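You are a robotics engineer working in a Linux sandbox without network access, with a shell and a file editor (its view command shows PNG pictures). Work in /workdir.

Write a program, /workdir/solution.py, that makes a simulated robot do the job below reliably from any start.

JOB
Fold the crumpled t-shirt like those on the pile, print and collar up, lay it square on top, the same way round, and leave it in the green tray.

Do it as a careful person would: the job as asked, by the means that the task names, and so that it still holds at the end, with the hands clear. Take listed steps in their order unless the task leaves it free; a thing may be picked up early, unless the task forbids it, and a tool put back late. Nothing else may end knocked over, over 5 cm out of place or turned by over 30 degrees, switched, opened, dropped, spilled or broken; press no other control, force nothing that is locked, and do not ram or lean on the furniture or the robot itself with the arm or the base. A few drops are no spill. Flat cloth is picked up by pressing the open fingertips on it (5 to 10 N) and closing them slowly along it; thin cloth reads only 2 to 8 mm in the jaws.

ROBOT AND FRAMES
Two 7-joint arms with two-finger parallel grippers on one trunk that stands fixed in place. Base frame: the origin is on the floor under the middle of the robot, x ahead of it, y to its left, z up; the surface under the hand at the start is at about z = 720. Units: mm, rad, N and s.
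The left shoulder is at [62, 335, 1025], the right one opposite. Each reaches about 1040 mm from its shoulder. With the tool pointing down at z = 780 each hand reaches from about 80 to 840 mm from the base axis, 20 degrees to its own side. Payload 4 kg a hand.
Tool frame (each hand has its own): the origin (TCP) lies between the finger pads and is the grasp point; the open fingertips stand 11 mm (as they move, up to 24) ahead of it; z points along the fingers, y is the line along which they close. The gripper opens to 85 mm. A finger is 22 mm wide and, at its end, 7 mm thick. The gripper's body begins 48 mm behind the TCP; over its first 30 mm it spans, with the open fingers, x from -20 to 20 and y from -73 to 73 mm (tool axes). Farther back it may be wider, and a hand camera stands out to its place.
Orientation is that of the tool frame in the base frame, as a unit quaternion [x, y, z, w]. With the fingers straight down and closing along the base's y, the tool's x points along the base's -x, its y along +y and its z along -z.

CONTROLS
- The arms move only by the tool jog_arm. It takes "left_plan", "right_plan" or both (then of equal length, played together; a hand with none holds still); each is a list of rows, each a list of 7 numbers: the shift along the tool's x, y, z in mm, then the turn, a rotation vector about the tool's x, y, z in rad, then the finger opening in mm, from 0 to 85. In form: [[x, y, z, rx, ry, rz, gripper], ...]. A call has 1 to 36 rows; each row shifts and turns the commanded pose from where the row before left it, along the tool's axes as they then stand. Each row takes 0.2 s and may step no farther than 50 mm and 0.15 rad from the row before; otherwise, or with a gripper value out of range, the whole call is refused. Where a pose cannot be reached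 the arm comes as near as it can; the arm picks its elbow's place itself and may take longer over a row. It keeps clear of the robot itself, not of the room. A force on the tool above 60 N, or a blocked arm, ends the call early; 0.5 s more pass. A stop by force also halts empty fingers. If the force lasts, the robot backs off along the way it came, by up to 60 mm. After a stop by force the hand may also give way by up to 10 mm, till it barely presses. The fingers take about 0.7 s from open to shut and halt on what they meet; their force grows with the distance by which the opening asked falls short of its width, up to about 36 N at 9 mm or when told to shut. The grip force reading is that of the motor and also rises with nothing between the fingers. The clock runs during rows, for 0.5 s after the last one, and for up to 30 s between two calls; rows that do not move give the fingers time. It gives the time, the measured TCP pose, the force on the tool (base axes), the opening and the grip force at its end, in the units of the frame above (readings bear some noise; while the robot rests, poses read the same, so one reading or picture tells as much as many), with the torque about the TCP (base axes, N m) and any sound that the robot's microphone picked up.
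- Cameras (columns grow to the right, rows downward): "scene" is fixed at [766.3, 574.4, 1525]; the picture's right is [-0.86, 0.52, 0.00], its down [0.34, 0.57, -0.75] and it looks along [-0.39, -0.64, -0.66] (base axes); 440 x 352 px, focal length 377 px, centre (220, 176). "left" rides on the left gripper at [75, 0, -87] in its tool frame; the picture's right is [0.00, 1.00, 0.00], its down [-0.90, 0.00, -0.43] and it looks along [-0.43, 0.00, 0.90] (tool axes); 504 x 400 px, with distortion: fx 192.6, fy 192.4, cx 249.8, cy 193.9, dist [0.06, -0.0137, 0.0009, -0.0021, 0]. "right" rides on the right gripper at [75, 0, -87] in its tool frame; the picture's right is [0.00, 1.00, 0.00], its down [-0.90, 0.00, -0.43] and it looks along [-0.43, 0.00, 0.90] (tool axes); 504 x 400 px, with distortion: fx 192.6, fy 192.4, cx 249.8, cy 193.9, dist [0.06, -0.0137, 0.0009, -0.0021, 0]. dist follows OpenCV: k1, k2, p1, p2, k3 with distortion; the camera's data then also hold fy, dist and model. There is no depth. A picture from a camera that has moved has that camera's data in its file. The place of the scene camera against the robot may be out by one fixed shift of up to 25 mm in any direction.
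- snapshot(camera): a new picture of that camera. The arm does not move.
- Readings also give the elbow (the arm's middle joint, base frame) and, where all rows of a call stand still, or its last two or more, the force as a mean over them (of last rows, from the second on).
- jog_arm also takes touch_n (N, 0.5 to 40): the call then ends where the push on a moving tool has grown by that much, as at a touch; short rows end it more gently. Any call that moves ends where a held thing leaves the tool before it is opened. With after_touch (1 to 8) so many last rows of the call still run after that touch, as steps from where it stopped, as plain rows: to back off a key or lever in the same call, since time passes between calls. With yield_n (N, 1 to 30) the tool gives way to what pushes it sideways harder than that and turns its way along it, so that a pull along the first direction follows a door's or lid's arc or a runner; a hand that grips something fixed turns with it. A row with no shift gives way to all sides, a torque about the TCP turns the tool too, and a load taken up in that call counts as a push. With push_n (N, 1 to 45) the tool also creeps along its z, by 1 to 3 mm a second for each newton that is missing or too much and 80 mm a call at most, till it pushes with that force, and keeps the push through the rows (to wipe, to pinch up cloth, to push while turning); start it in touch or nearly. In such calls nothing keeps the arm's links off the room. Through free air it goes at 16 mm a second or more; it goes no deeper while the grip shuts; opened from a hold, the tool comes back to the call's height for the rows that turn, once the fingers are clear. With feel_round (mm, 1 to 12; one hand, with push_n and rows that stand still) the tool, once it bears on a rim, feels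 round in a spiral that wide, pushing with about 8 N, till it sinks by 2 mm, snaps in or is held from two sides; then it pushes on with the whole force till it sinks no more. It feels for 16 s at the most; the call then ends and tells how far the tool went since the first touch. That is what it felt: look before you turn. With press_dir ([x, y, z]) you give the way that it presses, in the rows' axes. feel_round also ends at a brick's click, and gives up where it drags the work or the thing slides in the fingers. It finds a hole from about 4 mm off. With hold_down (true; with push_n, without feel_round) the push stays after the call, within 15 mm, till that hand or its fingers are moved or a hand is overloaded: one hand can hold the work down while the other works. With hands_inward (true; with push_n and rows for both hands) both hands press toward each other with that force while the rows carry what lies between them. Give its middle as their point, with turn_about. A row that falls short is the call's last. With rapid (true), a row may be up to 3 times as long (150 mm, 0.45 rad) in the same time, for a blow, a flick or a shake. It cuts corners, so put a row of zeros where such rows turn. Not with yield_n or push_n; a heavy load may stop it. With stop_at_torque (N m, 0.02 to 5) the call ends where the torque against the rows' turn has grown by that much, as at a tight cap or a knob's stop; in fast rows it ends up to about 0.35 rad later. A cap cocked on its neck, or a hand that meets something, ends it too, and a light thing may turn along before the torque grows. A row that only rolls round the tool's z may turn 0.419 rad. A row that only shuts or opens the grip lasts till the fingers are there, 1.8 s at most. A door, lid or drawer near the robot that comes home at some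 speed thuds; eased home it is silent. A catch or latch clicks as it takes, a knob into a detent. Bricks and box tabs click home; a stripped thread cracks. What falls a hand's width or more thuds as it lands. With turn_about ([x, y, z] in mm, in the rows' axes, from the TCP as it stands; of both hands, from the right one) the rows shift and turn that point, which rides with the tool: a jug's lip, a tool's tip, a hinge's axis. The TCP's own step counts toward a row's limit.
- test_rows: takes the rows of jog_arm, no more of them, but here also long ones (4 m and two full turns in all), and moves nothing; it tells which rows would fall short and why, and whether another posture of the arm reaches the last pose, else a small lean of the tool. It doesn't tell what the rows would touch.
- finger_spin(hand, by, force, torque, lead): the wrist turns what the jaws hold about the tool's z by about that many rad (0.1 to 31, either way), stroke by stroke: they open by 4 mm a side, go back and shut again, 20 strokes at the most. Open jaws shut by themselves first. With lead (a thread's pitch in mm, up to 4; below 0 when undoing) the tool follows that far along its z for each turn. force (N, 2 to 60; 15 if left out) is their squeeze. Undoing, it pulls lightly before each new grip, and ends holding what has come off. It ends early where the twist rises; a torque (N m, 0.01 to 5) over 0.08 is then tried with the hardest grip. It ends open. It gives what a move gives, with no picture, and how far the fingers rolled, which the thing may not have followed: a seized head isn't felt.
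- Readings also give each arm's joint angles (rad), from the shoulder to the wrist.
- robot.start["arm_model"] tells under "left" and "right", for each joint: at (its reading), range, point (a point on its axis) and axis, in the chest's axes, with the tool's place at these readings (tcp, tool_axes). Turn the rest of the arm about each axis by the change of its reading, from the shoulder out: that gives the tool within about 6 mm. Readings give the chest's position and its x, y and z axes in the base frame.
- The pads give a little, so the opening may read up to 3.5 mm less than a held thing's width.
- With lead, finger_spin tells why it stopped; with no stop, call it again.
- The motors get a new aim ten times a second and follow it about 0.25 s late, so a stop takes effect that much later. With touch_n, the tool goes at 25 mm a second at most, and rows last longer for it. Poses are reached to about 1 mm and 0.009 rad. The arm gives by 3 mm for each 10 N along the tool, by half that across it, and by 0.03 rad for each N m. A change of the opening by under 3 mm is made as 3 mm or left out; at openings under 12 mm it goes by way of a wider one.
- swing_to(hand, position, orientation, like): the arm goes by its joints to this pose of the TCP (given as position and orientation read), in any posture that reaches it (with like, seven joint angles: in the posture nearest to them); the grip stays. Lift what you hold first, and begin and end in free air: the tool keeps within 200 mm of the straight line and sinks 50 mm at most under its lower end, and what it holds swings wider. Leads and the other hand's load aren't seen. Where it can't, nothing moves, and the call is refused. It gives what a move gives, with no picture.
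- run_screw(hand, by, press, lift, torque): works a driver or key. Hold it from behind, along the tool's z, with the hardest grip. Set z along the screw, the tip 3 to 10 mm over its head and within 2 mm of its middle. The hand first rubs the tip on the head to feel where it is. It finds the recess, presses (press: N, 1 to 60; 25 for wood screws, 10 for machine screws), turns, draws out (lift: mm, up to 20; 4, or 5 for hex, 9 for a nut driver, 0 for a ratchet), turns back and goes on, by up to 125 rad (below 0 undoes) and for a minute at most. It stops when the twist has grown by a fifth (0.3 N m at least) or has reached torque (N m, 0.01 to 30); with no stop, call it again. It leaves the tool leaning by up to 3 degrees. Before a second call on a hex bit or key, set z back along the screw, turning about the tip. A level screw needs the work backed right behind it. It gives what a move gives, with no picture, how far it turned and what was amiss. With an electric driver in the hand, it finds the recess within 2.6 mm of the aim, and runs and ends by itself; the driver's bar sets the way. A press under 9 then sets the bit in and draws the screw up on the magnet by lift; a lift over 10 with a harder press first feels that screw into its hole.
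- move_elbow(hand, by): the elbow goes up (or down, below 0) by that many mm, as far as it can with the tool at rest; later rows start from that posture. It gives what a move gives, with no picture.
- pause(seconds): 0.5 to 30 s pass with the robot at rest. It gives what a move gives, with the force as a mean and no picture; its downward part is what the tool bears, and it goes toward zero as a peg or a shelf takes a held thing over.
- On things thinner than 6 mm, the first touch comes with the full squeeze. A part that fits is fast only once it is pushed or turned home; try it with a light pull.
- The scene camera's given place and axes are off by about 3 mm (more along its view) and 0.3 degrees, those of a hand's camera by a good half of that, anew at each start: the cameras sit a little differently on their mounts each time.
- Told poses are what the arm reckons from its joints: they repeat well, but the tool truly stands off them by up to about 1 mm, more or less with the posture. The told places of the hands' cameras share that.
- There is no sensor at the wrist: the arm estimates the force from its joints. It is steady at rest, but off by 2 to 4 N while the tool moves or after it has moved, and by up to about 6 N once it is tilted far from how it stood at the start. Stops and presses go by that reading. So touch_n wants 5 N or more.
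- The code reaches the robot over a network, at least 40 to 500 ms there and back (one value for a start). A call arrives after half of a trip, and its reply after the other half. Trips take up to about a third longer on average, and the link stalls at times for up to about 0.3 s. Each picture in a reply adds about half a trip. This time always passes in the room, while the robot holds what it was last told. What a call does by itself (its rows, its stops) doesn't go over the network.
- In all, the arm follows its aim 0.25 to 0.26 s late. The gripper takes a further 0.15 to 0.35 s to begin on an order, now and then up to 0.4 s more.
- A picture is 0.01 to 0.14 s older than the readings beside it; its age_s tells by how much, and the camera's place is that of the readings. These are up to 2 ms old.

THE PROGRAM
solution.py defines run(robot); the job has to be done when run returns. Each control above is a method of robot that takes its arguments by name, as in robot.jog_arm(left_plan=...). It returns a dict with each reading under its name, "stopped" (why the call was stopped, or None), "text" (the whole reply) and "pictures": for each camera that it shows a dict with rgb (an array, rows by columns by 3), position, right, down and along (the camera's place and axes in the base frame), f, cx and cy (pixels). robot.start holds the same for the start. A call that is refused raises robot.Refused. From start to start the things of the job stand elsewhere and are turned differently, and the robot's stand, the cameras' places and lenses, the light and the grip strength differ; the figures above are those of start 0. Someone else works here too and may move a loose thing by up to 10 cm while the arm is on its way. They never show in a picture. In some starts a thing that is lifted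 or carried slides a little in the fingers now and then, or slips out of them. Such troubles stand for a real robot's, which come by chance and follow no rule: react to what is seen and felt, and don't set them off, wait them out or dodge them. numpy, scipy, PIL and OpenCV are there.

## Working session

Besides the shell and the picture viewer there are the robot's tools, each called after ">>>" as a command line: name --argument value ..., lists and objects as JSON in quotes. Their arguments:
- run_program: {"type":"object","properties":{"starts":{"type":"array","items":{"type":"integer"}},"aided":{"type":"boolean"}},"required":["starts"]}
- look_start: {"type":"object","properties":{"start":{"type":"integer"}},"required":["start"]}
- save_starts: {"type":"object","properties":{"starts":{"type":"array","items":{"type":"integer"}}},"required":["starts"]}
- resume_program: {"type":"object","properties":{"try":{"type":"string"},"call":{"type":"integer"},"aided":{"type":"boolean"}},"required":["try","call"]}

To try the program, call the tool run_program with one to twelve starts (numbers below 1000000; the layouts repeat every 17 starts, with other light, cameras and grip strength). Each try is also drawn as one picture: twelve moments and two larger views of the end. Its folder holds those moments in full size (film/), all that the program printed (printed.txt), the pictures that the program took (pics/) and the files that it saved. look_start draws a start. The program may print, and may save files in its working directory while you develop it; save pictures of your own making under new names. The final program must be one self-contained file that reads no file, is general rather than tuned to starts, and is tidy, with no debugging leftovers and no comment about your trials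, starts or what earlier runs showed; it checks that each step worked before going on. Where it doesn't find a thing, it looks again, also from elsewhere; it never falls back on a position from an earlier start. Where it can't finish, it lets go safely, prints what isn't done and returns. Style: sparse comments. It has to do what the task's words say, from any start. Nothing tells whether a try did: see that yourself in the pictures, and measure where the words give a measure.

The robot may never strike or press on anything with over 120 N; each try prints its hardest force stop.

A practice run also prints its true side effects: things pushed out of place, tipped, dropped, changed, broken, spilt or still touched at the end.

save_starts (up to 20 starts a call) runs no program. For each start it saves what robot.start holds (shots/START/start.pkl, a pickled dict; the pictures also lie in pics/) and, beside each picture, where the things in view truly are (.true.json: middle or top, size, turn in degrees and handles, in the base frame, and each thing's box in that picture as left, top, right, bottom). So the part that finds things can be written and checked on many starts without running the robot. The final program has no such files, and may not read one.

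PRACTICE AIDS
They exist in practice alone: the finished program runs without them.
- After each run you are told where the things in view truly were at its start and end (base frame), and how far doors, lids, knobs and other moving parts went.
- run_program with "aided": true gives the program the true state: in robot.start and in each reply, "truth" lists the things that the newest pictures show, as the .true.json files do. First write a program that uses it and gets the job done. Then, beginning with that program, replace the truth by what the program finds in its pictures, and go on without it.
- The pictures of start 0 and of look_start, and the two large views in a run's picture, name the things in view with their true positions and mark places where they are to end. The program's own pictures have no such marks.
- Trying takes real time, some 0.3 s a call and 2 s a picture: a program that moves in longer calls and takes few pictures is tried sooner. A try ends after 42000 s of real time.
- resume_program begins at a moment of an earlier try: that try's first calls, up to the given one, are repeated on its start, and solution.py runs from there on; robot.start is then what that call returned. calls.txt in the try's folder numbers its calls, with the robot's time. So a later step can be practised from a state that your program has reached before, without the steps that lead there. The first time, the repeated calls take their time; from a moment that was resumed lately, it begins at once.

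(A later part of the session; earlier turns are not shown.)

```bash
cd /workdir && cat src/e_job.py
```

```text
# ---------------------------------------------------------------- the job

EMPTY = 1.0         # shut fingers read less than this with nothing in them
ATTEMPTS = 5


class Job:
    def __init__(self, robot):
        self.arms = Arms(robot)
        self.bins, self.homes = {}, {}
        self.table = self.stage = self.way = self.pile = None
        self.in_basket, self.tips_taken, self.leeway = True, 0, 1.0

    # ---- looking

    def look(self, centre, apart=170):
        """Views from both hands over a place on the table."""
        ahead = facing(centre)
        self.arms.go((FAST, {hand: pose(centre - 90 * ahead + SIDE[hand] * apart * left_of(ahead), 1120,
                                        angle_of(ahead), 0.2 * ahead, 85) for hand in HANDS}))
        return [View(self.arms.picture(hand)) for hand in HANDS]

    def peer(self, centre, z=940):
        """Two close views from one hand."""
        hand = hand_for(centre)
        ahead, views = outward(hand, centre), []
        for side in (-50, 50):
            spot = leaned(hand, pose(centre - 25 * ahead + side * left_of(ahead), z, angle_of(ahead), 0.2 * ahead, 85))
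            self.arms.go((FAST, {**PARK, hand: altered(spot, -300 * (spot[4:6] - 0.2 * ahead))}))
            views.append(View(self.arms.picture(hand)))
        return views

    def survey(self):
        views = []
        for centre, apart in (((570, 0), 330), ((700, 0), 470), ((450, 0), 470)):
            views += self.look(np.array(centre, float), apart)
            bins = {kind: container(views, kind) for kind in RIM}
            if all(mask is not None for mask in bins.values()):
                self.bins, self.table = bins, table_top(views, bins['basket'] | bins['tray'])
                return
        raise Trouble('the basket and the tray were not both found')

    def see(self, kind):
        """Close views of the basket or the tray, wherever it stands now."""
        for _ in range(3):
            expected = middle_of(self.bins[kind])
            views = self.peer(expected)
            found = container(views, kind)
            if found is None:
                self.survey()
                continue
            self.bins[kind] = found
            if dist(middle_of(found), expected) < 45:
                return views
        raise Trouble(f'the {kind} is not found')

    def see_pile(self):
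        views = self.see('tray')
        try:
            self.pile = pile_in(views, self.bins['tray'])
        except Trouble:
            self.pile = pile_in(self.peer(middle_of(self.bins['tray']), 1000), self.bins['tray'])
        log('pile', self.pile.centre, angle_of(self.pile.way), self.pile.size, self.pile.z, self.pile.local(self.pile.bar))  #D

    def see_cloth(self, centre, z=TABLE + 4):
        """Views and outline of the cloth on the bare table; the outline is None without any."""
        bare = self.table & (depth_in(self.bins['tray'] | self.bins['basket']) < -10)
        for _ in range(2):
            views = self.look(centre)
            mask = cloth_in(views, z, bare)
            if area(mask) < 9000:
                return views, None
            seen_from, centre = centre, np.clip(middle_of(mask), (420, -300), (700, 300))
            if dist(centre, seen_from) < 150:
                break
        return views, mask

    def walls(self):
        return np.minimum(*(np.abs(depth_in(mask)) for mask in self.bins.values()))

    # ---- pinching and carrying

    def nip(self, opened, shut, feel):
        """Press the open fingers on the cloth and close them along it."""
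        arms = self.arms
        firm = next(iter(opened)) if len(opened) == 1 else None
        holding = {hand: altered(p, up=6) for hand, p in arms.at.items() if hand not in opened and p[6] == 0}
        arms.go((50, {**holding, **{hand: altered(p, up=feel or 30) for hand, p in opened.items()}}),
                *([] if feel else [(15, opened)]), firm=firm)
        if feel:
            arms.play([{hand: altered(p, up=-3) for hand, p in opened.items()}], touch_n=6)
        lifts = {hand: max(arms.at[hand][2] - p[2], 0) + np.clip((arms.force(hand)[2] - 6) / 3.3, 0, 15) for hand, p in opened.items()}
        arms.play(between(arms.at, {hand: altered(shut[hand], up=lift) for hand, lift in lifts.items()}, 5, 1), pressing=True, tolerant=True)
        for _ in range(2):
            if any(arms.width(hand) > 9 and arms.squeeze(hand) < 25 for hand in opened):
                arms.wait()
        log('pinched', *[arms.width(hand) for hand in opened], *[arms.squeeze(hand) for hand in opened])  #D

    def pinch(self, carry, feel):
        """Take the cloth at the grips: one hand after the other where both cannot stand upright, deeper after a miss."""
        arms, grips = self.arms, carry.grips
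        ready = {**carry.shut, **{hand: grip.opening(carry.shut[hand]) for hand, grip in grips.items()}}
        arms.go((FAST, {hand: altered(p, up=130 * (hand in grips)) for hand, p in ready.items()}))
        arms.raise_elbows()
        for hands in [list(grips)] if min(arm_gap(ready), arm_gap(carry.shut)) > 3 else [[hand] for hand in grips]:
            for deeper in (0, 7, 14):
                shut = {hand: altered(carry.shut[hand], deeper * grips[hand].inward, -deeper / 7) for hand in hands}
                if deeper:
                    arms.go((50, {hand: altered(arms.at[hand], up=30, gap=grips[hand].gap + deeper) for hand in hands}))
                self.nip({hand: grips[hand].opening(p, 1.5 * deeper) for hand, p in shut.items()}, shut, feel)
                hands = [hand for hand in hands if arms.width(hand) < EMPTY]
                if not hands:
                    break
            else:
                raise Trouble('a pinch came up empty')

    def release(self, ways):
        """Open the fingers and draw them off the cloth, each hand along its way."""
        at = self.arms.at
        self.arms.go((FAST, {hand: altered(at[hand], gap=22) for hand in ways}),
                     (14, {hand: altered(at[hand], 22 * way, 8, gap=26) for hand, way in ways.items()}),
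                     (60, {hand: altered(at[hand], 35 * way, 110, gap=40) for hand, way in ways.items()}))

    def carry(self, grips, paths, feel=0):
        """Pinch, follow the best of the paths and let go. The last `feel` mm down to the cloth go by touch."""
        carry = Carry(self.arms.at, grips, paths, self.walls())
        self.pinch(carry, feel)
        self.arms.go(*carry.legs)
        self.arms.picture('scene')  #D
        log('carried', *[self.arms.width(hand) for hand in carry.grips])  #D
        if min(self.arms.width(hand) for hand in carry.grips) < EMPTY:
            raise Trouble('the shirt slipped from the fingers')
        self.release({hand: unit(carry.legs[-1][1][hand][:2] - carry.legs[-3][1][hand][:2]) for hand in carry.grips})

    def let_go(self):
        """Set down on the stage whatever hangs from the hands, open them and lift them clear."""
        arms = self.arms
        holding = [hand for hand in HANDS if arms.at[hand][6] == 0 and arms.at[hand][2] > TABLE + 120]
        with contextlib.suppress(Trouble):
            if holding:
                shift = self.stage - np.mean([arms.at[hand][:2] for hand in holding], 0)
                over = {hand: pose(arms.at[hand][:2] + shift, max(arms.at[hand][2], 1000), arms.at[hand][3]) for hand in holding}
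                arms.go((CARRY, {**PARK, **over}), (60, {hand: pose(p, TABLE + 60, p[3]) for hand, p in over.items()}))
        with contextlib.suppress(Trouble):
            arms.play([{hand: altered(p, gap=max(p[6], 30)) for hand, p in arms.at.items()}], tolerant=True)
            arms.go((60, {hand: altered(p, up=max(0, 900 - p[2])) for hand, p in arms.at.items()}))
            arms.raise_elbows()

    # ---- making room

    def slide(self, kind, views, centre, way):
        """Take the basket or the tray by its rim and slide it to this place and way round."""
        arms, box = self.arms, Box(self.bins[kind])
        turn = wrap(2 * (angle_of(way) - angle_of(box.way))) / 2
        hand, poses = rim_hold(kind, box, centre, turn, cloth_in(views, RIM[kind] - 15, self.bins[kind]))
        start, end = poses[0], poses[-1]
        arms.go((FAST, {**PARK, hand: altered(start, up=150, gap=34)}), (60, {hand: altered(start, up=35, gap=34)}))
        arms.play([{hand: altered(start, gap=34)}], touch_n=12)
        if arms.at[hand][2] > start[2] + 8:
            raise Trouble(f'the fingers met something at the rim of the {kind}')
        arms.go((FAST, {hand: start}))
        if arms.width(hand) < EMPTY:
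            raise Trouble(f'the fingers missed the rim of the {kind}')
        self.homes.setdefault(kind, box)
        arms.go(*[(40, {hand: p}) for p in poses[1:] + [end]], firm=hand)
        arms.go((FAST, {hand: altered(end, gap=30)}), (60, {hand: altered(end, up=120, gap=30)}))
        self.bins[kind] = painted(centre + (outline(self.bins[kind]) - box.centre) @ frame_of(heading(turn)))

    def make_room(self):
        """Slide the basket, and the tray if need be, off a stage on which the shirt can lie flat."""
        self.see_pile()
        for _ in range(4):
            views = self.see('basket')
            shifts, self.stage, self.way = arrange(self.table, self.bins, self.pile)
            log('stage', shifts['basket'], self.stage, angle_of(self.way), 'tray', shifts['tray'])  #D
            try:
                for kind, shift in shifts.items():
                    if shift.any():
                        self.move_to(kind, Box(self.bins[kind]).centre + shift, Box(self.bins[kind]).way, views if kind == 'basket' else None)
                return
            except Trouble as trouble:
                log('TROUBLE', trouble)  #D
                self.let_go()
                self.see('tray')
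        raise Trouble('no room could be made on the table')

    def move_to(self, kind, centre, way, views=None):
        self.slide(kind, views or self.see(kind), centre, way)
        self.see(kind)
        box = Box(self.bins[kind])
        log('slid', kind, box.centre - centre, box.way @ left_of(way))  #D
        if box.offset(centre, way) > 20:
            raise Trouble(f'the {kind} did not go where it was slid')

    def put_back(self, kind, home):
        """Slide the basket or the tray to where it stood before, unless it is there."""
        for _ in range(3):
            try:
                views = self.see(kind)
                if Box(self.bins[kind]).offset(home.centre, home.way) > 12:
                    self.move_to(kind, home.centre, home.way, views)
                return
            except Trouble as trouble:
                log('TROUBLE', trouble)  #D
                self.let_go()
        raise Trouble(f'the {kind} is not back in its place')

    # ---- spreading

    def draw_out(self, grip, feel=30):
        """Lift the shirt by one tip and lay it out as a strip."""
        self.tips_taken += 1
        paths = []
        for travel in (self.way, -self.way):
            turn = wrap(angle_of(travel) - angle_of(-grip.inward))
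            for share in (0, 1):
                paths.append((lay_path([grip], self.stage + 205 * travel, travel, share * turn, 430, drag=40, rise=70), 0.3 - 0.3 * share))
        self.carry([grip], paths, feel)

    def spread(self, grips, keep, travels, hang, slack):
        """Lift the shirt by two grips and lay it flat. `keep` is the way of travel that keeps the same face up."""
        paths = []
        for travel in travels:
            for way in keep:
                for turn in wrap(angle_of(travel) - angle_of(way)) + np.array([0, -2, 2]) * np.pi:
                    if abs(turn) < 3.7:
                        paths.append((lay_path(grips, self.stage + (hang - 10) / 2 * travel, travel, turn, hang, slack=slack), 0))
        self.carry(grips, paths)

    def spread_by(self, shirt, hold):
        grips = shirt.grips(hold)
        collar = -1 if hold == 'hem' else 1
        out = collar * left_of(unit(grips[1].point - grips[0].point))
        hang = {'hem': 365, 'shoulders': 335, 'sleeves': 275}[hold]
        self.spread(grips, [out if shirt.bar is None else -out], [collar * self.way], hang, 6)

    def spread_ends(self, grips):
        out = left_of(unit(grips[1].point - grips[0].point))
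        self.spread(grips, [out, -out], [left_of(self.way), -left_of(self.way)], 290, 15)

    def first_way(self, moves):
        """Make the first of the moves that the hands can make, and give its name."""
        for name, move, *arguments in moves:
            with contextlib.suppress(NoWay):
                log('MOVE', name)  #D
                move(*arguments)
                return name
        raise Trouble('no part of the shirt can be pinched')

    def tip_moves(self, mask, **options):
        """Moves that draw the shirt out by a tip; another tip comes first each time."""
        tips = loose_tips(mask, **options)
        first = self.tips_taken % min(len(tips), 3)
        return [('tip', self.draw_out, grip) for grip in tips[first:] + tips[:first]]

    def fetch(self):
        """Bring the shirt to the stage from the basket, or else off the pile."""
        heap = cloth_in(self.see('basket'), TABLE + 12, self.bins['basket'])
        self.in_basket = area(heap) > 5000
        self.first_way(self.tip_moves(heap, z=TABLE + 4) if self.in_basket else self.pile_moves())
        self.in_basket, self.tips_taken = False, 0

    def pile_moves(self):
        """Moves that take the shirt off the pile where it lies thickest, well inside the pile's edges."""
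        views = self.see('tray')
        box = Box(self.bins['tray'])
        spots = spots_round(box.centre, box.way, 90, 70)
        heights = blurred(relief(views, spots), 8)
        log('HEAP', heights.min(), heights.max())  #D
        if heights.max() < self.pile.z + 7:
            raise Trouble('the shirt is not found')
        spot = spots.reshape(-1, 2)[heights.argmax()]
        outward_way = unit(spot - box.centre + box.way)
        return [('pile', self.draw_out, Grip(spot - 16 * outward_way, outward_way, 16, self.pile.z), 70)]

    def find(self):
        """The shirt, if it is on the table."""
        for centre in (self.stage, (520, 300), (520, -300)):
            views, mask = self.see_cloth(np.array(centre, float))
            if mask is not None:
                return Shirt(views, mask)
        return None

    def unfold(self):
        """Spread the shirt until it lies flat on its face."""
        last = None
        for _ in range(9):
            try:
                shirt = None if self.in_basket else self.find()
                if shirt is None:
                    self.fetch()
                    continue
                log('SHIRT', shirt.score, shirt.centre, angle_of(shirt.way), 'flaw', shirt.flaw(), 'wr', 100 * shirt.wrinkles(), 'area', area(shirt.mask), 'bar', shirt.bar, *[x for h in HOLDS for x in (h, shirt.exposure(h))])  #D
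                if shirt.flat_on_its_face(self.leeway):
                    return shirt
                holds = sorted((hold for hold in HOLDS if shirt.exposure(hold) < 12), key=lambda hold: (hold == 'sleeves', hold == last))
                moves, ends = [(hold, self.spread_by, shirt, hold) for hold in holds], shirt.ends()
                if dist(ends[0].point, ends[1].point) > 350 and last != 'ends':
                    moves.insert(len(moves) if shirt.score > 0.5 else 0, ('ends', self.spread_ends, ends))
                last = self.first_way(moves + self.tip_moves(shirt.mask))
            except Trouble as trouble:
                log('TROUBLE', trouble)  #D
                self.let_go()
        raise Trouble('the shirt does not come to lie flat')

    # ---- folding

    def demand(self, fault, *measures):
        """Each measure is a deviation and its limit; the limits widen a little from attempt to attempt."""
        log('CHECK', fault, *[np.array([np.abs(deviation).max(), limit]) for deviation, limit in measures])  #D
        forced(fault)  #D
        if any(np.abs(deviation).max() > limit * self.leeway for deviation, limit in measures):
            raise Trouble(fault)

    def see_again(self, centre, z=TABLE + 4):
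        views, mask = self.see_cloth(centre, z)
        if mask is None:
            raise Trouble('the shirt is not on the table')
        return views, mask

    def fold_side(self, shirt, side, lines):
        """Fold one side in, on a line that lies so far from the middle at the hem and at the sleeve."""
        grips = [shirt.grip_at((HEM[0] + 24, side * HEM[1]), (0, -side), 18),
                 shirt.grip_at((SLEEVE[0], side * SLEEVE[1]), (0, -side), 24)]

        def paths(taken_up):
            goals = [shirt.place(shirt.local(grip.point) * [1, -1] + (0, side * (2 * line + taken_up[grip])))
                     for grip, line in zip(grips, lines)]
            return [(fold_path(grips, goals, TABLE + 12), 0)]

        taken_up = dict(zip(grips, (4, 16)))
        plan = Carry(self.arms.at, grips, paths(taken_up), self.walls())
        for hand, grip in plan.grips.items():
            taken_up[grip] += 55 * abs(heading(plan.shut[hand][3]) @ grip.inward)      # a slanted pinch takes up more cloth
        log('taken', *map(float, taken_up.values()), 'lines', np.array(lines))  #D
        self.carry(grips, paths(taken_up))
        span, other = shirt.span(), shirt.sides()[(1 + side) // 2, :4]
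        shirt.update(*self.see_again(shirt.centre))
        log('FOLDED', shirt.sides()[0], '|', shirt.sides()[1])  #D
        self.demand('the shirt moved as a side was folded', (shirt.span() - span, 15), (shirt.sides()[(1 + side) // 2, :4] - other, 12))

    def fold_over(self, shirt):
        """Fold the collar end over to the hem."""
        shirt.centre_between_sides()
        corner = shirt.sides()[:, -1].mean() - 18
        grips = [shirt.grip_at((184, side * corner), (-1, 0), 28, swivel=0.4) for side in (1, -1)]
        goals = [shirt.place(shirt.local(grip.point) * [-1, 1] - (4, 0)) for grip in grips]
        self.carry(grips, [(fold_path(grips, goals, TABLE + 20, arch=0.3), 0)])

    def see_bundle(self, centre, way):
        bundle = Bundle(*self.see_again(centre, TABLE + 12), TABLE + 20, way)
        log('BUNDLE', bundle.centre, angle_of(bundle.way), bundle.size, bundle.local(bundle.bar))  #D
        self.demand('the folded shirt is not like those on the pile', (bundle.size - self.pile.size - 5, 18),
                    (bundle.local(bundle.bar)[1], 16), (bundle.overhang(bundle.edge), 13))
        return bundle

    def fold(self, shirt):
        """Fold both sides in, the second so as to make up a little for the first, and then fold the shirt over."""
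        half = self.pile.width / 2 + 1
        self.fold_side(shirt, 1, (half, half))
        excess = shirt.sides()[0] - half
        self.demand('the first side fold is crooked', (excess, 20))
        self.fold_side(shirt, -1, half - 0.4 * np.array([excess[:2].mean(), excess[-3:].mean()]))
        left, right = shirt.sides()
        self.demand('the second side fold is crooked', (left + right - 2 * half, 22), ((left - right)[-3:].mean() / 2, 14))
        self.fold_over(shirt)
        return self.see_bundle(shirt.place((-100, 0)), -shirt.way)

    # ---- stacking

    def bring_tray(self, bundle):
        """Slide the tray to where both hands can lay the folded shirt on the pile."""
        self.see_pile()
        box, grips, options = Box(self.bins['tray']), bundle.grips(), []
        for cost, centre, turn in docks(self.table, self.bins, bundle.mask, angle_of(self.pile.way) - angle_of(bundle.way)):
            with contextlib.suppress(NoWay):
                rim_hold('tray', box, centre, turn, self.pile.mask)
                paths = stack_paths(grips, bundle, centre, self.pile.way @ frame_of(heading(turn)), self.pile.z)
                options.append((cost + 100 * Carry(self.arms.at, grips, paths, None).cost, centre, turn))
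                log('dock', cost, centre, turn, options[-1][0])  #D
        if not options:
            raise Trouble('the tray cannot be brought within reach of both hands')
        _, centre, turn = min(options, key=lambda option: option[0])
        log('DOCK', centre, turn)  #D
        if turn or dist(centre, box.centre) > 15:
            self.move_to('tray', centre, box.way @ frame_of(heading(turn)))
            self.see_pile()

    def check_pile(self):
        """The new shirt must cover the pile, smooth, within its edges and with the print in the same place."""
        views, pile = self.see('tray'), self.pile
        self.arms.picture('scene')  #D
        top = pile_in(views, self.bins['tray'])
        low, high = np.percentile(relief(views, spots_round(pile.centre, pile.way, *pile.size - 48)), (2, 98))
        log('TOP', top.z, low, high, pile.local(top.centre), top.size, pile.local(top.bar), top.way @ left_of(pile.way))  #D
        if low < pile.z + 5:
            raise Trouble('the shirt does not cover the pile')
        self.demand('the shirt does not lie neatly on the pile', (high - low, 24), (pile.overhang(top.edge), 20),
                    (top.bar - pile.bar, 20), (wrap(angle_of(top.way) - angle_of(pile.way)), 0.14))

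    def stack(self, bundle):
        self.bring_tray(bundle)
        bundle = self.see_bundle(bundle.centre, bundle.way)
        grips = bundle.grips()
        self.carry(grips, stack_paths(grips, bundle, self.pile.centre, self.pile.way, self.pile.z))
        log('STACKED')  #D
        self.check_pile()

    def work(self):
        self.survey()
        self.make_room()
        aside = Box(self.bins['tray'])
        for attempt in range(ATTEMPTS):
            self.leeway = 1 + 0.1 * attempt
            try:
                if attempt:
                    self.put_back('tray', aside)
                return self.stack(self.fold(self.unfold()))
            except Trouble as trouble:
                log('TROUBLE', trouble)  #D
                if attempt == ATTEMPTS - 1:
                    raise
                self.let_go()


def run(robot):
    debug_start(robot)  #D
    job = Job(robot)
    try:
        job.work()
    except Trouble as trouble:
        print(f'Not done: the shirt is not folded neatly on the pile; {trouble}.')
        job.let_go()
    for kind in ('tray', 'basket'):
        try:
            if kind in job.homes:
                job.put_back(kind, job.homes[kind])
        except Trouble as trouble:
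            print(f'Not done: {trouble}.')
    with contextlib.suppress(Trouble):
        job.arms.go((FAST, PARK))
```

```bash
cd /workdir && cat src/debug.py build.py; ls w; cat w/ed.py; ls runs/011_start86 runs/011_start86/* | head -40
```

```text
import time as _time, os as _os
_T = {'real': _time.time(), 't': 0}
VARIANT = {}
def debug_start(robot):
    _os.makedirs('/tmp/variants', exist_ok=True)
    for n in range(9999):
        try: _os.mkdir('/tmp/variants/%d' % n); break
        except FileExistsError: pass
    VARIANT.update(fail=FAILS[n % len(FAILS)])
    log('VARIANT', VARIANT)
FAILS = ['the shirt does not lie', None, 'the first side', 'the shirt does not lie', None, 'the folded shirt', 'the shirt does not lie', None, 'the second side', 'the shirt does not lie', None, None]
def forced(fault):
    if VARIANT.get('fail') and fault.startswith(VARIANT['fail']):
        VARIANT['fail'] = None; raise Trouble('FORCED ' + fault)
def _f(v): return ' '.join(str(int(round(x))) if abs(x) > 9 else '%.2f' % x for x in np.nan_to_num(np.ravel(v), posinf=9999))
def log(*a):
    with open('log.txt', 'a') as f: print(*[_f(x) if isinstance(x, (np.ndarray, float, np.floating)) else x for x in a], file=f)
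def log_move(arms, track, options):
    L = arms.state; now = _time.time()
    log(' . t%.1f dt%.1f r%.0f n%d' % (L['t'], L['t'] - _T['t'], now - _T['real'], len(track)), *[
        '%s[%s e%.0f F%s w%.1f g%.0f el%.0f]' % (h[0], _f(g[:4])+' l%.2f' % math.hypot(*g[4:6]), dist(arms.measured(h, g[3], 0)[:3], g[:3]), ','.join('%.0f' % x for x in arms.force(h)), arms.width(h), arms.squeeze(h), dist(L[h + '_elbow'], skeleton(h, g)[1])) for h, g in track[-1].items()], (L['stopped'] or '')[:90])
    log('  joints', *[' '.join('%.2f' % x for x in L[h + '_joint angles']) + ' |' for h in HANDS])
    _T.update(real=now, t=L['t'])
    for ln in L['text'].split('\n'):
        if ln and not ln.startswith(('t:', 'left_', 'right_', 'chest', 'left joints', 'right joints', 'stopped', 'stops so far')): log('    >', ln[:250])
def log_snap(camera, reply):
    for x in reply.get('truth') or []:
        if x['name'].startswith('folded') and x['centre'][2] > 745 and _T.get('pile') != x['centre']: log('  truepile', x['centre'], x['yaw']); _T['pile'] = x['centre']
        if x['name'] == 'yellow t-shirt':
            line = ' '.join('%s=%s' % (k, _f(v) if not isinstance(v, str) else v) for k, v in x.items() if k not in ('name', 'box'))
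            if line != _T.get('line'): log('  truth', line)
            _T['line'] = line
import sys,re,glob
# build.py [final] [extra files]: joins src/[a-z]_*.py into solution.py; '#D' lines and debug.py only in debug builds
final='final' in sys.argv; files=[a for a in sys.argv[1:] if a.endswith('.py')] or sorted(glob.glob('src/[a-z]_*.py'))
s='\n\n'.join(open(f).read() for f in files)
if final: s=''.join(l for l in s.splitlines(True) if not l.rstrip().endswith('#D'))
else: s+=open('src/debug.py').read()
open('solution.py','w').write(s)
S.py
a.png
b.png
c.png
cam.py
ed.py
el.py
kin.py
lay.py
lib0.py
m.py
m0.png
m1.png
m2.png
m3.png
mall.sh
mock.py
mock0.py
mont.py
o.py
seq.py
sv.py
t1.py
t10.py
t11.py
t12.py
t13.py
t14.py
t15.py
t16.py
t17.py
t18.py
t19.py
t2.py
t20.py
t3.py
t4.py
t5.py
t6.py
t7.py
t8.py
t9.py
x_survey.py
def sub(f,a,b,n=1):
    s=open(f).read(); assert s.count(a)>=1,(f,a); open(f,'w').write(s.replace(a,b) if n==0 else s.replace(a,b,n))
def between(f,a,b,new):
    s=open(f).read(); i=s.index(a); j=s.index(b,i) if b else len(s); open(f,'w').write(s[:i]+new+s[j:])
A,B,C,D,E,G='src/a_base.py','src/b_sight.py','src/c_shirt.py','src/d_plan.py','src/e_job.py','src/debug.py'
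runs/011_start86/calls.txt
runs/011_start86/film.png
runs/011_start86/log.txt
runs/011_start86/printed.txt
runs/011_start86/solution.py

runs/011_start86:
calls.txt
film.png
log.txt
printed.txt
solution.py
```

```bash
cd /workdir && for s in 89 92 100; do echo "=== $s"; grep -E '^(VARIANT|stage|MOVE|SHIRT|CHECK|BUNDLE|STACKED|TOP|HEAP|TROUBLE|carried)' runs/011_start$s/log.txt | cut -c1-190; done
```

```text
=== 89
VARIANT {'fail': None}
stage 0.00 80 448 24 -1.57 tray 0.00 0.00
MOVE tip
carried 2.70
SHIRT 0.40 378 37 1.32 flaw 218 wr 20 area 44096 bar None hem 205 shoulders 109 sleeves 197
MOVE ends
carried 2.70 3.10
SHIRT 0.69 509 32 -0.02 flaw 123 wr 22 area 85336 bar None hem 1.98 shoulders 92 sleeves 15
MOVE hem
carried 2.70 2.10
SHIRT 0.88 444 28 -1.55 flaw 16 wr 2.04 area 116960 bar None hem 3.15 shoulders 4.60 sleeves 30
carried 2.70 2.70
CHECK the shirt moved as a side was folded 2.68 15 6.04 12
CHECK the first side fold is crooked 3.84 20
carried 2.30 3.60
CHECK the shirt moved as a side was folded 0.89 15 0.48 12
CHECK the second side fold is crooked 3.34 22 0.36 14
carried 3.60 3.10
BUNDLE 444 128 1.60 180 174 3.03 -8.77
CHECK the folded shirt is not like those on the pile 9 18 8.77 16 0.83 13
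BUNDLE 445 128 1.60 183 176 4.09 -9
CHECK the folded shirt is not like those on the pile 7.14 18 9 16 1.63 13
TROUBLE a move ended early: out of reach
SHIRT 0.51 343 71 -3.10 flaw 215 wr 66 area 32532 bar None hem 95 shoulders 202 sleeves 208
MOVE tip
carried 4.00
SHIRT 0.49 335 -105 -2.50 flaw 218 wr 35 area 43228 bar None hem 16 shoulders 198 sleeves 175
MOVE tip
carried 3.60
SHIRT 0.41 350 70 -2.03 flaw 203 wr 15 area 41392 bar None hem 135 shoulders 196 sleeves 267
MOVE ends
carried 2.70 2.70
SHIRT 0.42 562 -7.79 2.76 flaw 226 wr 165 area 57644 bar None hem 213 shoulders 8.67 sleeves 60
MOVE shoulders
carried 2.70 4.00
SHIRT 0.45 437 -101 -1.43 flaw 162 wr 35 area 59516 bar None hem 40 shoulders 125 sleeves 96
MOVE tip
carried 3.10
SHIRT 0.41 548 -5.35 2.99 flaw 220 wr 178 area 55996 bar None hem 205 shoulders 11 sleeves 19
MOVE ends
carried 3.60 2.10
SHIRT 0.41 568 50 -2.71 flaw 220 wr 142 area 58972 bar None hem 208 shoulders 50 sleeves 46
MOVE tip
carried 3.10
SHIRT 0.37 487 30 -1.01 flaw 143 wr 22 area 57596 bar None hem 101 shoulders 136 sleeves 193
MOVE ends
carried 2.70 2.70
SHIRT 0.71 544 37 -2.37 flaw 195 wr 146 area 78076 bar 457 -44 hem 180 shoulders 5.35 sleeves 26
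MOVE shoulders
carried 2.70 2.70
TROUBLE the shirt does not come to lie flat
SHIRT 0.69 436 2.31 -1.62 flaw 19 wr 34 area 106764 bar None hem 10 shoulders 3.60 sleeves 50
MOVE hem
carried 2.70 2.10
SHIRT 0.82 449 24 -1.56 flaw 7.39 wr 4.10 area 110976 bar None hem 2.24 shoulders 3.15 sleeves 45
carried 2.30 3.60
CHECK the shirt moved as a side was folded 2.00 15 2.03 12
CHECK the first side fold is crooked 7.07 20
carried 2.30 3.10
CHECK the shirt moved as a side was folded 0.14 15 0.79 12
CHECK the second side fold is crooked 6.76 22 4.08 14
carried 4.00 2.10
BUNDLE 448 128 1.58 176 176 18 -3.89
CHECK the folded shirt is not like those on the pile 14 18 3.89 16 1.93 13
BUNDLE 448 127 1.57 178 176 19 -3.69
CHECK the folded shirt is not like those on the pile 10 18 3.69 16 2.08 13
carried 6.70 6.30
STACKED
TOP 794 772 804 -1.99 -3.48 177 184 4.27 -0.02 0.03
CHECK the shirt does not lie neatly on the pile 32 24 9 20 5.09 20 0.03 0.14
TROUBLE the shirt does not lie neatly on the pile
HEAP 776 794
MOVE pile
carried 2.70
SHIRT 0.52 359 17 0.05 flaw 257 wr 53 area 39356 bar None hem 245 shoulders 26 sleeves 126
MOVE tip
carried 2.30
SHIRT 0.53 346 30 -0.09 flaw 265 wr 74 area 42148 bar None hem 254 shoulders 7.61 sleeves 81
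MOVE shoulders
carried 2.30 2.70
SHIRT 0.48 453 41 1.60 flaw 173 wr 23 area 63208 bar None hem 6.09 shoulders 171 sleeves 161
MOVE hem
carried 3.10 2.30
SHIRT 0.56 436 21 -1.58 flaw 164 wr 36 area 61312 bar None hem 6.35 shoulders 161 sleeves 155
MOVE hem
carried 3.10 2.30
SHIRT 0.55 439 23 -1.55 flaw 167 wr 39 area 60212 bar None hem 6.09 shoulders 163 sleeves 155
MOVE hem
carried 3.60 2.70
SHIRT 0.57 446 22 -1.56 flaw 171 wr 39 area 59152 bar None hem 4.82 shoulders 168 sleeves 159
MOVE hem
carried 2.70 2.70
SHIRT 0.52 443 21 -1.57 flaw 183 wr 38 area 58288 bar None hem 6.15 shoulders 176 sleeves 164
MOVE hem
carried 3.10 2.70
SHIRT 0.48 443 18 -1.57 flaw 190 wr 36 area 57788 bar None hem 7.97 shoulders 182 sleeves 164
MOVE hem
carried 3.10 2.70
TROUBLE the shirt does not come to lie flat
SHIRT 0.47 443 21 -1.59 flaw 188 wr 35 area 59256 bar None hem 8.68 shoulders 180 sleeves 162
MOVE hem
carried 3.10 2.70
SHIRT 0.47 444 21 -1.59 flaw 185 wr 36 area 59700 bar None hem 7.97 shoulders 177 sleeves 160
MOVE hem
carried 3.10 2.30
SHIRT 0.51 441 21 -1.59 flaw 186 wr 33 area 58780 bar None hem 7.24 shoulders 175 sleeves 157
MOVE hem
carried 3.60 2.30
SHIRT 0.56 435 32 -1.63 flaw 177 wr 33 area 61556 bar None hem 5.73 shoulders 166 sleeves 149
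MOVE hem
carried 3.10 2.70
SHIRT 0.50 447 24 -1.58 flaw 178 wr 33 area 62140 bar None hem 6.44 shoulders 165 sleeves 148
MOVE hem
carried 2.30 2.30
SHIRT 0.55 441 29 -1.62 flaw 176 wr 32 area 62756 bar None hem 8.02 shoulders 164 sleeves 147
MOVE hem
carried 2.70 2.30
SHIRT 0.54 439 25 -1.59 flaw 171 wr 33 area 63508 bar None hem 8.19 shoulders 159 sleeves 144
MOVE hem
carried 2.30 2.70
SHIRT 0.55 438 22 -1.59 flaw 175 wr 33 area 62080 bar None hem 5.75 shoulders 160 sleeves 143
MOVE hem
carried 3.10 3.10
SHIRT 0.56 437 23 -1.63 flaw 178 wr 32 area 61680 bar None hem 6.59 shoulders 162 sleeves 144
MOVE hem
carried 2.70 3.10
TROUBLE the shirt does not come to lie flat
=== 92
VARIANT {'fail': 'the shirt does not lie'}
stage -70 350 556 96 -1.40 tray 0.00 0.00
MOVE tip
carried 2.50
SHIRT 0.39 448 96 -0.09 flaw 282 wr 57 area 46912 bar None hem 269 shoulders 14 sleeves 53
MOVE ends
carried 3.10 3.70
SHIRT 0.76 632 116 -2.30 flaw 179 wr 80 area 85824 bar 560 34 hem 165 shoulders 6.64 sleeves 6.82
MOVE shoulders
carried 2.50 2.50
SHIRT 0.68 566 67 -1.44 flaw 17 wr 6.54 area 106504 bar None hem 10 shoulders 5.46 sleeves 37
MOVE hem
carried 3.10 2.80
SHIRT 0.78 558 105 -1.37 flaw 19 wr 4.55 area 109952 bar None hem 9 shoulders 4.66 sleeves 36
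carried 3.10 5.60
CHECK the shirt moved as a side was folded 1.66 15 1.13 12
CHECK the first side fold is crooked 5.90 20
carried 2.50 3.70
CHECK the shirt moved as a side was folded 2.12 15 0.45 12
CHECK the second side fold is crooked 6.96 22 0.29 14
carried 3.70 1.90
BUNDLE 535 200 1.76 182 181 8.62 -6.50
CHECK the folded shirt is not like those on the pile 10 18 6.50 16 2.34 13
BUNDLE 536 200 1.74 181 181 9 -4.70
CHECK the folded shirt is not like those on the pile 12 18 4.70 16 3.60 13
carried 5.30 6.50
STACKED
TOP 788 774 794 1.54 6.70 184 196 3.79 -3.78 0.01
CHECK the shirt does not lie neatly on the pile 20 24 26 20 6.32 20 0.01 0.14
TROUBLE FORCED the shirt does not lie neatly on the pile
HEAP 758 774
MOVE pile
carried 1.90
SHIRT 0.49 472 98 0.87 flaw 263 wr 30 area 47672 bar None hem 250 shoulders 19 sleeves 118
MOVE tip
carried 2.50
SHIRT 0.41 693 48 -3.10 flaw 262 wr 151 area 44392 bar None hem 250 shoulders 15 sleeves 52
MOVE tip
carried 2.80
SHIRT 0.44 475 87 0.10 flaw 251 wr 27 area 47160 bar None hem 238 shoulders 8.59 sleeves 77
MOVE shoulders
carried 3.70 2.50
SHIRT 0.53 571 110 1.62 flaw 185 wr 29 area 54224 bar None hem 13 shoulders 184 sleeves 164
MOVE tip
carried 3.10
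SHIRT 0.47 463 -5.17 -0.42 flaw 241 wr 42 area 40620 bar None hem 228 shoulders 66 sleeves 166
MOVE tip
carried 3.10
SHIRT 0.45 670 142 -2.68 flaw 248 wr 159 area 43648 bar None hem 235 shoulders 12 sleeves 87
MOVE tip
carried 3.70
SHIRT 0.45 450 35 0.44 flaw 220 wr 39 area 54456 bar None hem 210 shoulders 9 sleeves 42
MOVE shoulders
carried 2.80 2.80
SHIRT 0.46 557 115 1.78 flaw 143 wr 32 area 73456 bar None hem 4.33 shoulders 117 sleeves 110
MOVE hem
carried 2.80 3.70
TROUBLE the shirt does not come to lie flat
SHIRT 0.48 558 104 -1.35 flaw 136 wr 28 area 76892 bar None hem 4.06 shoulders 92 sleeves 90
MOVE hem
carried 2.80 3.70
SHIRT 0.47 558 99 -1.39 flaw 140 wr 26 area 77780 bar None hem 4.46 shoulders 93 sleeves 88
MOVE hem
carried 2.80 3.10
SHIRT 0.49 525 159 -0.14 flaw 97 wr 22 area 80228 bar 634 161 hem 85 shoulders 18 sleeves 107
MOVE tip
carried 2.80
SHIRT 0.54 475 82 0.23 flaw 207 wr 43 area 53284 bar 583 98 hem 195 shoulders 38 sleeves 50
MOVE tip
carried 2.80
SHIRT 0.31 607 122 -0.52 flaw 174 wr 36 area 51388 bar None hem 99 shoulders 171 sleeves 160
MOVE ends
carried 2.80 3.10
SHIRT 0.59 663 122 -2.22 flaw 199 wr 145 area 74820 bar None hem 185 shoulders 3.34 sleeves 32
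MOVE shoulders
carried 2.50 2.80
SHIRT 0.84 557 81 -1.41 flaw 11 wr 1.94 area 112312 bar None hem 5.66 shoulders 8.32 sleeves 26
carried 2.50 2.50
CHECK the shirt moved as a side was folded 1.06 15 0.61 12
CHECK the first side fold is crooked 13 20
carried 2.50 2.80
CHECK the shirt moved as a side was folded 0.62 15 1.23 12
CHECK the second side fold is crooked 13 22 7.04 14
carried 3.10 3.10
BUNDLE 546 181 1.69 179 179 10 1.51
CHECK the folded shirt is not like those on the pile 11 18 1.51 16 3.50 13
BUNDLE 546 181 1.68 179 179 9 2.27
CHECK the folded shirt is not like those on the pile 11 18 2.27 16 3.11 13
carried 5.90 7.10
STACKED
TOP 788 780 792 2.41 3.97 187 201 6.26 -4.43 -0.02
CHECK the shirt does not lie neatly on the pile 12 24 28 20 6.85 20 0.02 0.14
TROUBLE the shirt does not lie neatly on the pile
HEAP 760 771
TROUBLE the shirt is not found
HEAP 773 784
MOVE pile
carried 4.70
SHIRT 0.48 468 32 -0.74 flaw 257 wr 18 area 40504 bar None hem 244 shoulders 26 sleeves 134
MOVE tip
carried 4.00
SHIRT 0.44 473 52 -0.61 flaw 251 wr 17 area 42052 bar None hem 240 shoulders 16 sleeves 114
MOVE tip
carried 2.50
SHIRT 0.37 480 52 0.16 flaw 223 wr 17 area 52112 bar None hem 211 shoulders 16 sleeves 10
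MOVE ends
carried 1.90 2.80
SHIRT 0.53 676 132 -2.23 flaw 211 wr 149 area 72180 bar None hem 198 shoulders 8.17 sleeves 45
MOVE shoulders
carried 2.50 2.50
SHIRT 0.54 563 84 -1.39 flaw 69 wr 10 area 99016 bar None hem 56 shoulders 6.78 sleeves 54
MOVE shoulders
carried 3.70 2.80
SHIRT 0.54 564 81 -1.43 flaw 71 wr 11 area 97396 bar None hem 59 shoulders 5.90 sleeves 60
MOVE shoulders
carried 4.00 2.80
SHIRT 0.54 561 79 -1.40 flaw 75 wr 10 area 96980 bar None hem 62 shoulders 5.98 sleeves 65
MOVE shoulders
carried 3.70 2.50
TROUBLE the shirt does not come to lie flat
SHIRT 0.54 558 79 -1.40 flaw 76 wr 10 area 96472 bar None hem 63 shoulders 4.58 sleeves 67
MOVE shoulders
carried 4.00 2.80
SHIRT 0.54 566 75 -1.42 flaw 75 wr 10 area 96988 bar None hem 62 shoulders 4.76 sleeves 70
MOVE shoulders
carried 4.70 2.80
SHIRT 0.53 561 78 -1.46 flaw 68 wr 11 area 96628 bar None hem 56 shoulders 4.24 sleeves 66
MOVE shoulders
carried 4.00 2.80
SHIRT 0.54 536 39 -1.61 flaw 51 wr 14 area 97940 bar None hem 2.69 shoulders 42 sleeves 70
MOVE hem
carried 3.70 2.50
SHIRT 0.81 565 98 -1.35 flaw 13 wr 2.09 area 109580 bar None hem 5.51 shoulders 5.82 sleeves 48
carried 2.50 4.30
CHECK the shirt moved as a side was folded 0.57 15 0.50 12
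CHECK the first side fold is crooked 11 20
carried 2.50 3.70
CHECK the shirt moved as a side was folded 1.85 15 0.50 12
CHECK the second side fold is crooked 4.60 22 5.91 14
carried 4.00 1.90
BUNDLE 547 198 1.82 186 167 -14 -6.45
CHECK the folded shirt is not like those on the pile 2.58 18 6.45 16 2.04 13
BUNDLE 548 197 1.81 187 167 -13 -5.77
CHECK the folded shirt is not like those on the pile 5.17 18 5.77 16 3.42 13
carried 5.30 7.80
STACKED
TOP 792 778 796 -2.30 -3.97 192 184 -17 -3.18 -0.03
CHECK the shirt does not lie neatly on the pile 18 24 18 20 27 20 0.03 0.14
=== 100
VARIANT {'fail': None}
stage 70 200 556 -96 -1.75 tray 0.00 0.00
MOVE tip
carried 4.00
SHIRT 0.43 600 -110 0.46 flaw 169 wr 48 area 56044 bar None hem 94 shoulders 165 sleeves 153
MOVE ends
carried 2.80 2.80
SHIRT 0.47 665 -126 2.26 flaw 203 wr 153 area 71992 bar None hem 191 shoulders 19 sleeves 18
MOVE tip
carried 3.60
SHIRT 0.39 487 -92 -1.38 flaw 235 wr 18 area 45472 bar None hem 221 shoulders 52 sleeves 143
MOVE ends
carried 2.80 3.20
SHIRT 0.57 668 -132 2.25 flaw 202 wr 153 area 73776 bar None hem 189 shoulders 5.65 sleeves 26
MOVE shoulders
carried 2.80 3.20
SHIRT 0.77 551 -118 -1.73 flaw 25 wr 15 area 110560 bar None hem 16 shoulders 8.28 sleeves 28
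MOVE shoulders
carried 2.80 3.20
SHIRT 0.79 546 -115 -1.74 flaw 12 wr 9 area 112768 bar None hem 7.31 shoulders 10 sleeves 34
MOVE hem
carried 2.80 2.40
SHIRT 0.75 564 -92 -1.71 flaw 21 wr 8.36 area 109788 bar None hem 6.84 shoulders 15 sleeves 45
MOVE hem
carried 3.60 2.80
SHIRT 0.75 569 -88 -1.71 flaw 21 wr 15 area 107780 bar None hem 10 shoulders 16 sleeves 52
MOVE hem
carried 3.60 2.80
TROUBLE the shirt does not come to lie flat
SHIRT 0.77 570 -87 -1.69 flaw 21 wr 12 area 109264 bar None hem 11 shoulders 13 sleeves 55
MOVE hem
carried 3.60 3.20
SHIRT 0.77 572 -84 -1.68 flaw 24 wr 15 area 109792 bar None hem 12 shoulders 13 sleeves 47
MOVE ends
carried 3.20 2.80
SHIRT 0.64 676 -120 -2.50 flaw 189 wr 156 area 78456 bar None hem 175 shoulders 2.30 sleeves 46
MOVE shoulders
carried 2.80 2.40
SHIRT 0.80 549 -119 -1.83 flaw 15 wr 5.83 area 110232 bar None hem 3.73 shoulders 11 sleeves 41
carried 2.80 2.80
CHECK the shirt moved as a side was folded 0.54 15 0.52 12
CHECK the first side fold is crooked 23 20
TROUBLE the first side fold is crooked
SHIRT 0.58 556 -119 -1.78 flaw 52 wr 32 area 92744 bar None hem 34 shoulders 29 sleeves 111
MOVE ends
carried 2.40 2.80
SHIRT 0.61 656 -134 -1.30 flaw 154 wr 37 area 75412 bar None hem 7.90 shoulders 146 sleeves 191
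MOVE hem
carried 2.80 2.80
SHIRT 0.97 545 -90 -1.74 flaw 19 wr 14 area 113352 bar 533 -194 hem 10 shoulders 2.68 sleeves 27
MOVE shoulders
carried 1.60 3.20
SHIRT 0.46 590 -165 0.83 flaw 115 wr 30 area 80880 bar None hem 103 shoulders 87 sleeves 86
MOVE ends
carried 2.80 2.40
SHIRT 0.47 671 -116 -2.42 flaw 211 wr 151 area 63512 bar None hem 198 shoulders 8.40 sleeves 73
MOVE shoulders
carried 4.40 2.80
SHIRT 0.50 503 -128 -2.02 flaw 76 wr 26 area 85108 bar None hem 14 shoulders 62 sleeves 90
MOVE ends
carried 2.80 2.40
SHIRT 0.53 658 -103 -2.48 flaw 214 wr 141 area 69236 bar None hem 201 shoulders 7.85 sleeves 24
MOVE shoulders
carried 3.60 2.80
SHIRT 0.69 560 -116 -1.79 flaw 43 wr 10 area 106432 bar None hem 30 shoulders 3.66 sleeves 38
MOVE shoulders
carried 3.20 2.80
SHIRT 0.88 551 -117 -1.76 flaw 13 wr 4.08 area 115768 bar None hem 4.82 shoulders 6.99 sleeves 22
carried 2.40 2.80
CHECK the shirt moved as a side was folded 0.84 15 1.68 12
CHECK the first side fold is crooked 20 20
carried 3.20 2.80
CHECK the shirt moved as a side was folded 0.82 15 1.24 12
CHECK the second side fold is crooked 18 22 12 14
carried 2.80 2.00
BUNDLE 581 -23 1.40 179 196 7.73 4.67
CHECK the folded shirt is not like those on the pile 20 18 4.67 16 1.26 13
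BUNDLE 581 -24 1.39 179 196 8.45 4.93
CHECK the folded shirt is not like those on the pile 24 18 4.93 16 1.65 13
TROUBLE the folded shirt is not like those on the pile
SHIRT 0.51 653 74 1.36 flaw 220 wr 46 area 33924 bar 580 -13 hem 79 shoulders 203 sleeves 205
MOVE tip
carried 1.60
SHIRT 0.46 642 -128 -1.91 flaw 218 wr 45 area 46920 bar None hem 203 shoulders 76 sleeves 180
MOVE ends
carried 2.40 2.80
SHIRT 0.57 631 -94 -2.59 flaw 191 wr 47 area 78956 bar None hem 176 shoulders 1.76 sleeves 2.68
MOVE shoulders
carried 2.80 2.80
SHIRT 0.78 549 -113 -1.73 flaw 18 wr 4.31 area 111172 bar None hem 7.68 shoulders 15 sleeves 53
carried 1.20 2.40
CHECK the shirt moved as a side was folded 0.28 15 0.76 12
CHECK the first side fold is crooked 15 20
carried 2.40 3.20
CHECK the shirt moved as a side was folded 1.49 15 0.86 12
CHECK the second side fold is crooked 19 22 5.71 14
carried 3.60 1.60
BUNDLE 573 -20 1.42 187 195 -14 0.20
CHECK the folded shirt is not like those on the pile 24 18 0.20 16 3.85 13
TROUBLE the folded shirt is not like those on the pile
SHIRT 0.52 678 20 -0.16 flaw 207 wr 226 area 34664 bar 572 -30 hem 93 shoulders 198 sleeves 204
MOVE tip
carried 2.80
SHIRT 0.50 444 -77 -0.31 flaw 265 wr 51 area 35296 bar None hem 256 shoulders 62 sleeves 160
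MOVE tip
carried 2.00
SHIRT 0.53 459 -86 -0.30 flaw 264 wr 45 area 36208 bar None hem 251 shoulders 71 sleeves 159
MOVE tip
carried 2.40
SHIRT 0.40 516 -51 1.03 flaw 189 wr 18 area 62340 bar None hem 175 shoulders 18 sleeves 112
MOVE ends
carried 2.80 2.40
SHIRT 0.59 663 -118 2.22 flaw 206 wr 150 area 75344 bar None hem 192 shoulders 3.84 sleeves 25
MOVE shoulders
carried 2.80 2.40
SHIRT 0.94 557 -115 -1.80 flaw 11 wr 3.15 area 118608 bar None hem 4.00 shoulders 2.22 sleeves 9
carried 2.40 2.40
CHECK the shirt moved as a side was folded 2.37 15 0.60 12
CHECK the first side fold is crooked 14 20
carried 4.00 3.20
CHECK the shirt moved as a side was folded 0.39 15 1.37 12
CHECK the second side fold is crooked 15 22 5.35 14
carried 3.20 2.40
BUNDLE 584 -19 1.37 178 190 1.92 4.05
CHECK the folded shirt is not like those on the pile 18 18 4.05 16 4.02 13
BUNDLE 585 -19 1.37 179 190 2.25 4.54
CHECK the folded shirt is not like those on the pile 19 18 4.54 16 2.77 13
carried 6.00 7.20
STACKED
TOP 788 780 792 0.32 -1.90 189 204 1.11 1.88 0.04
CHECK the shirt does not lie neatly on the pile 12 24 22 20 9 20 0.04 0.14
```

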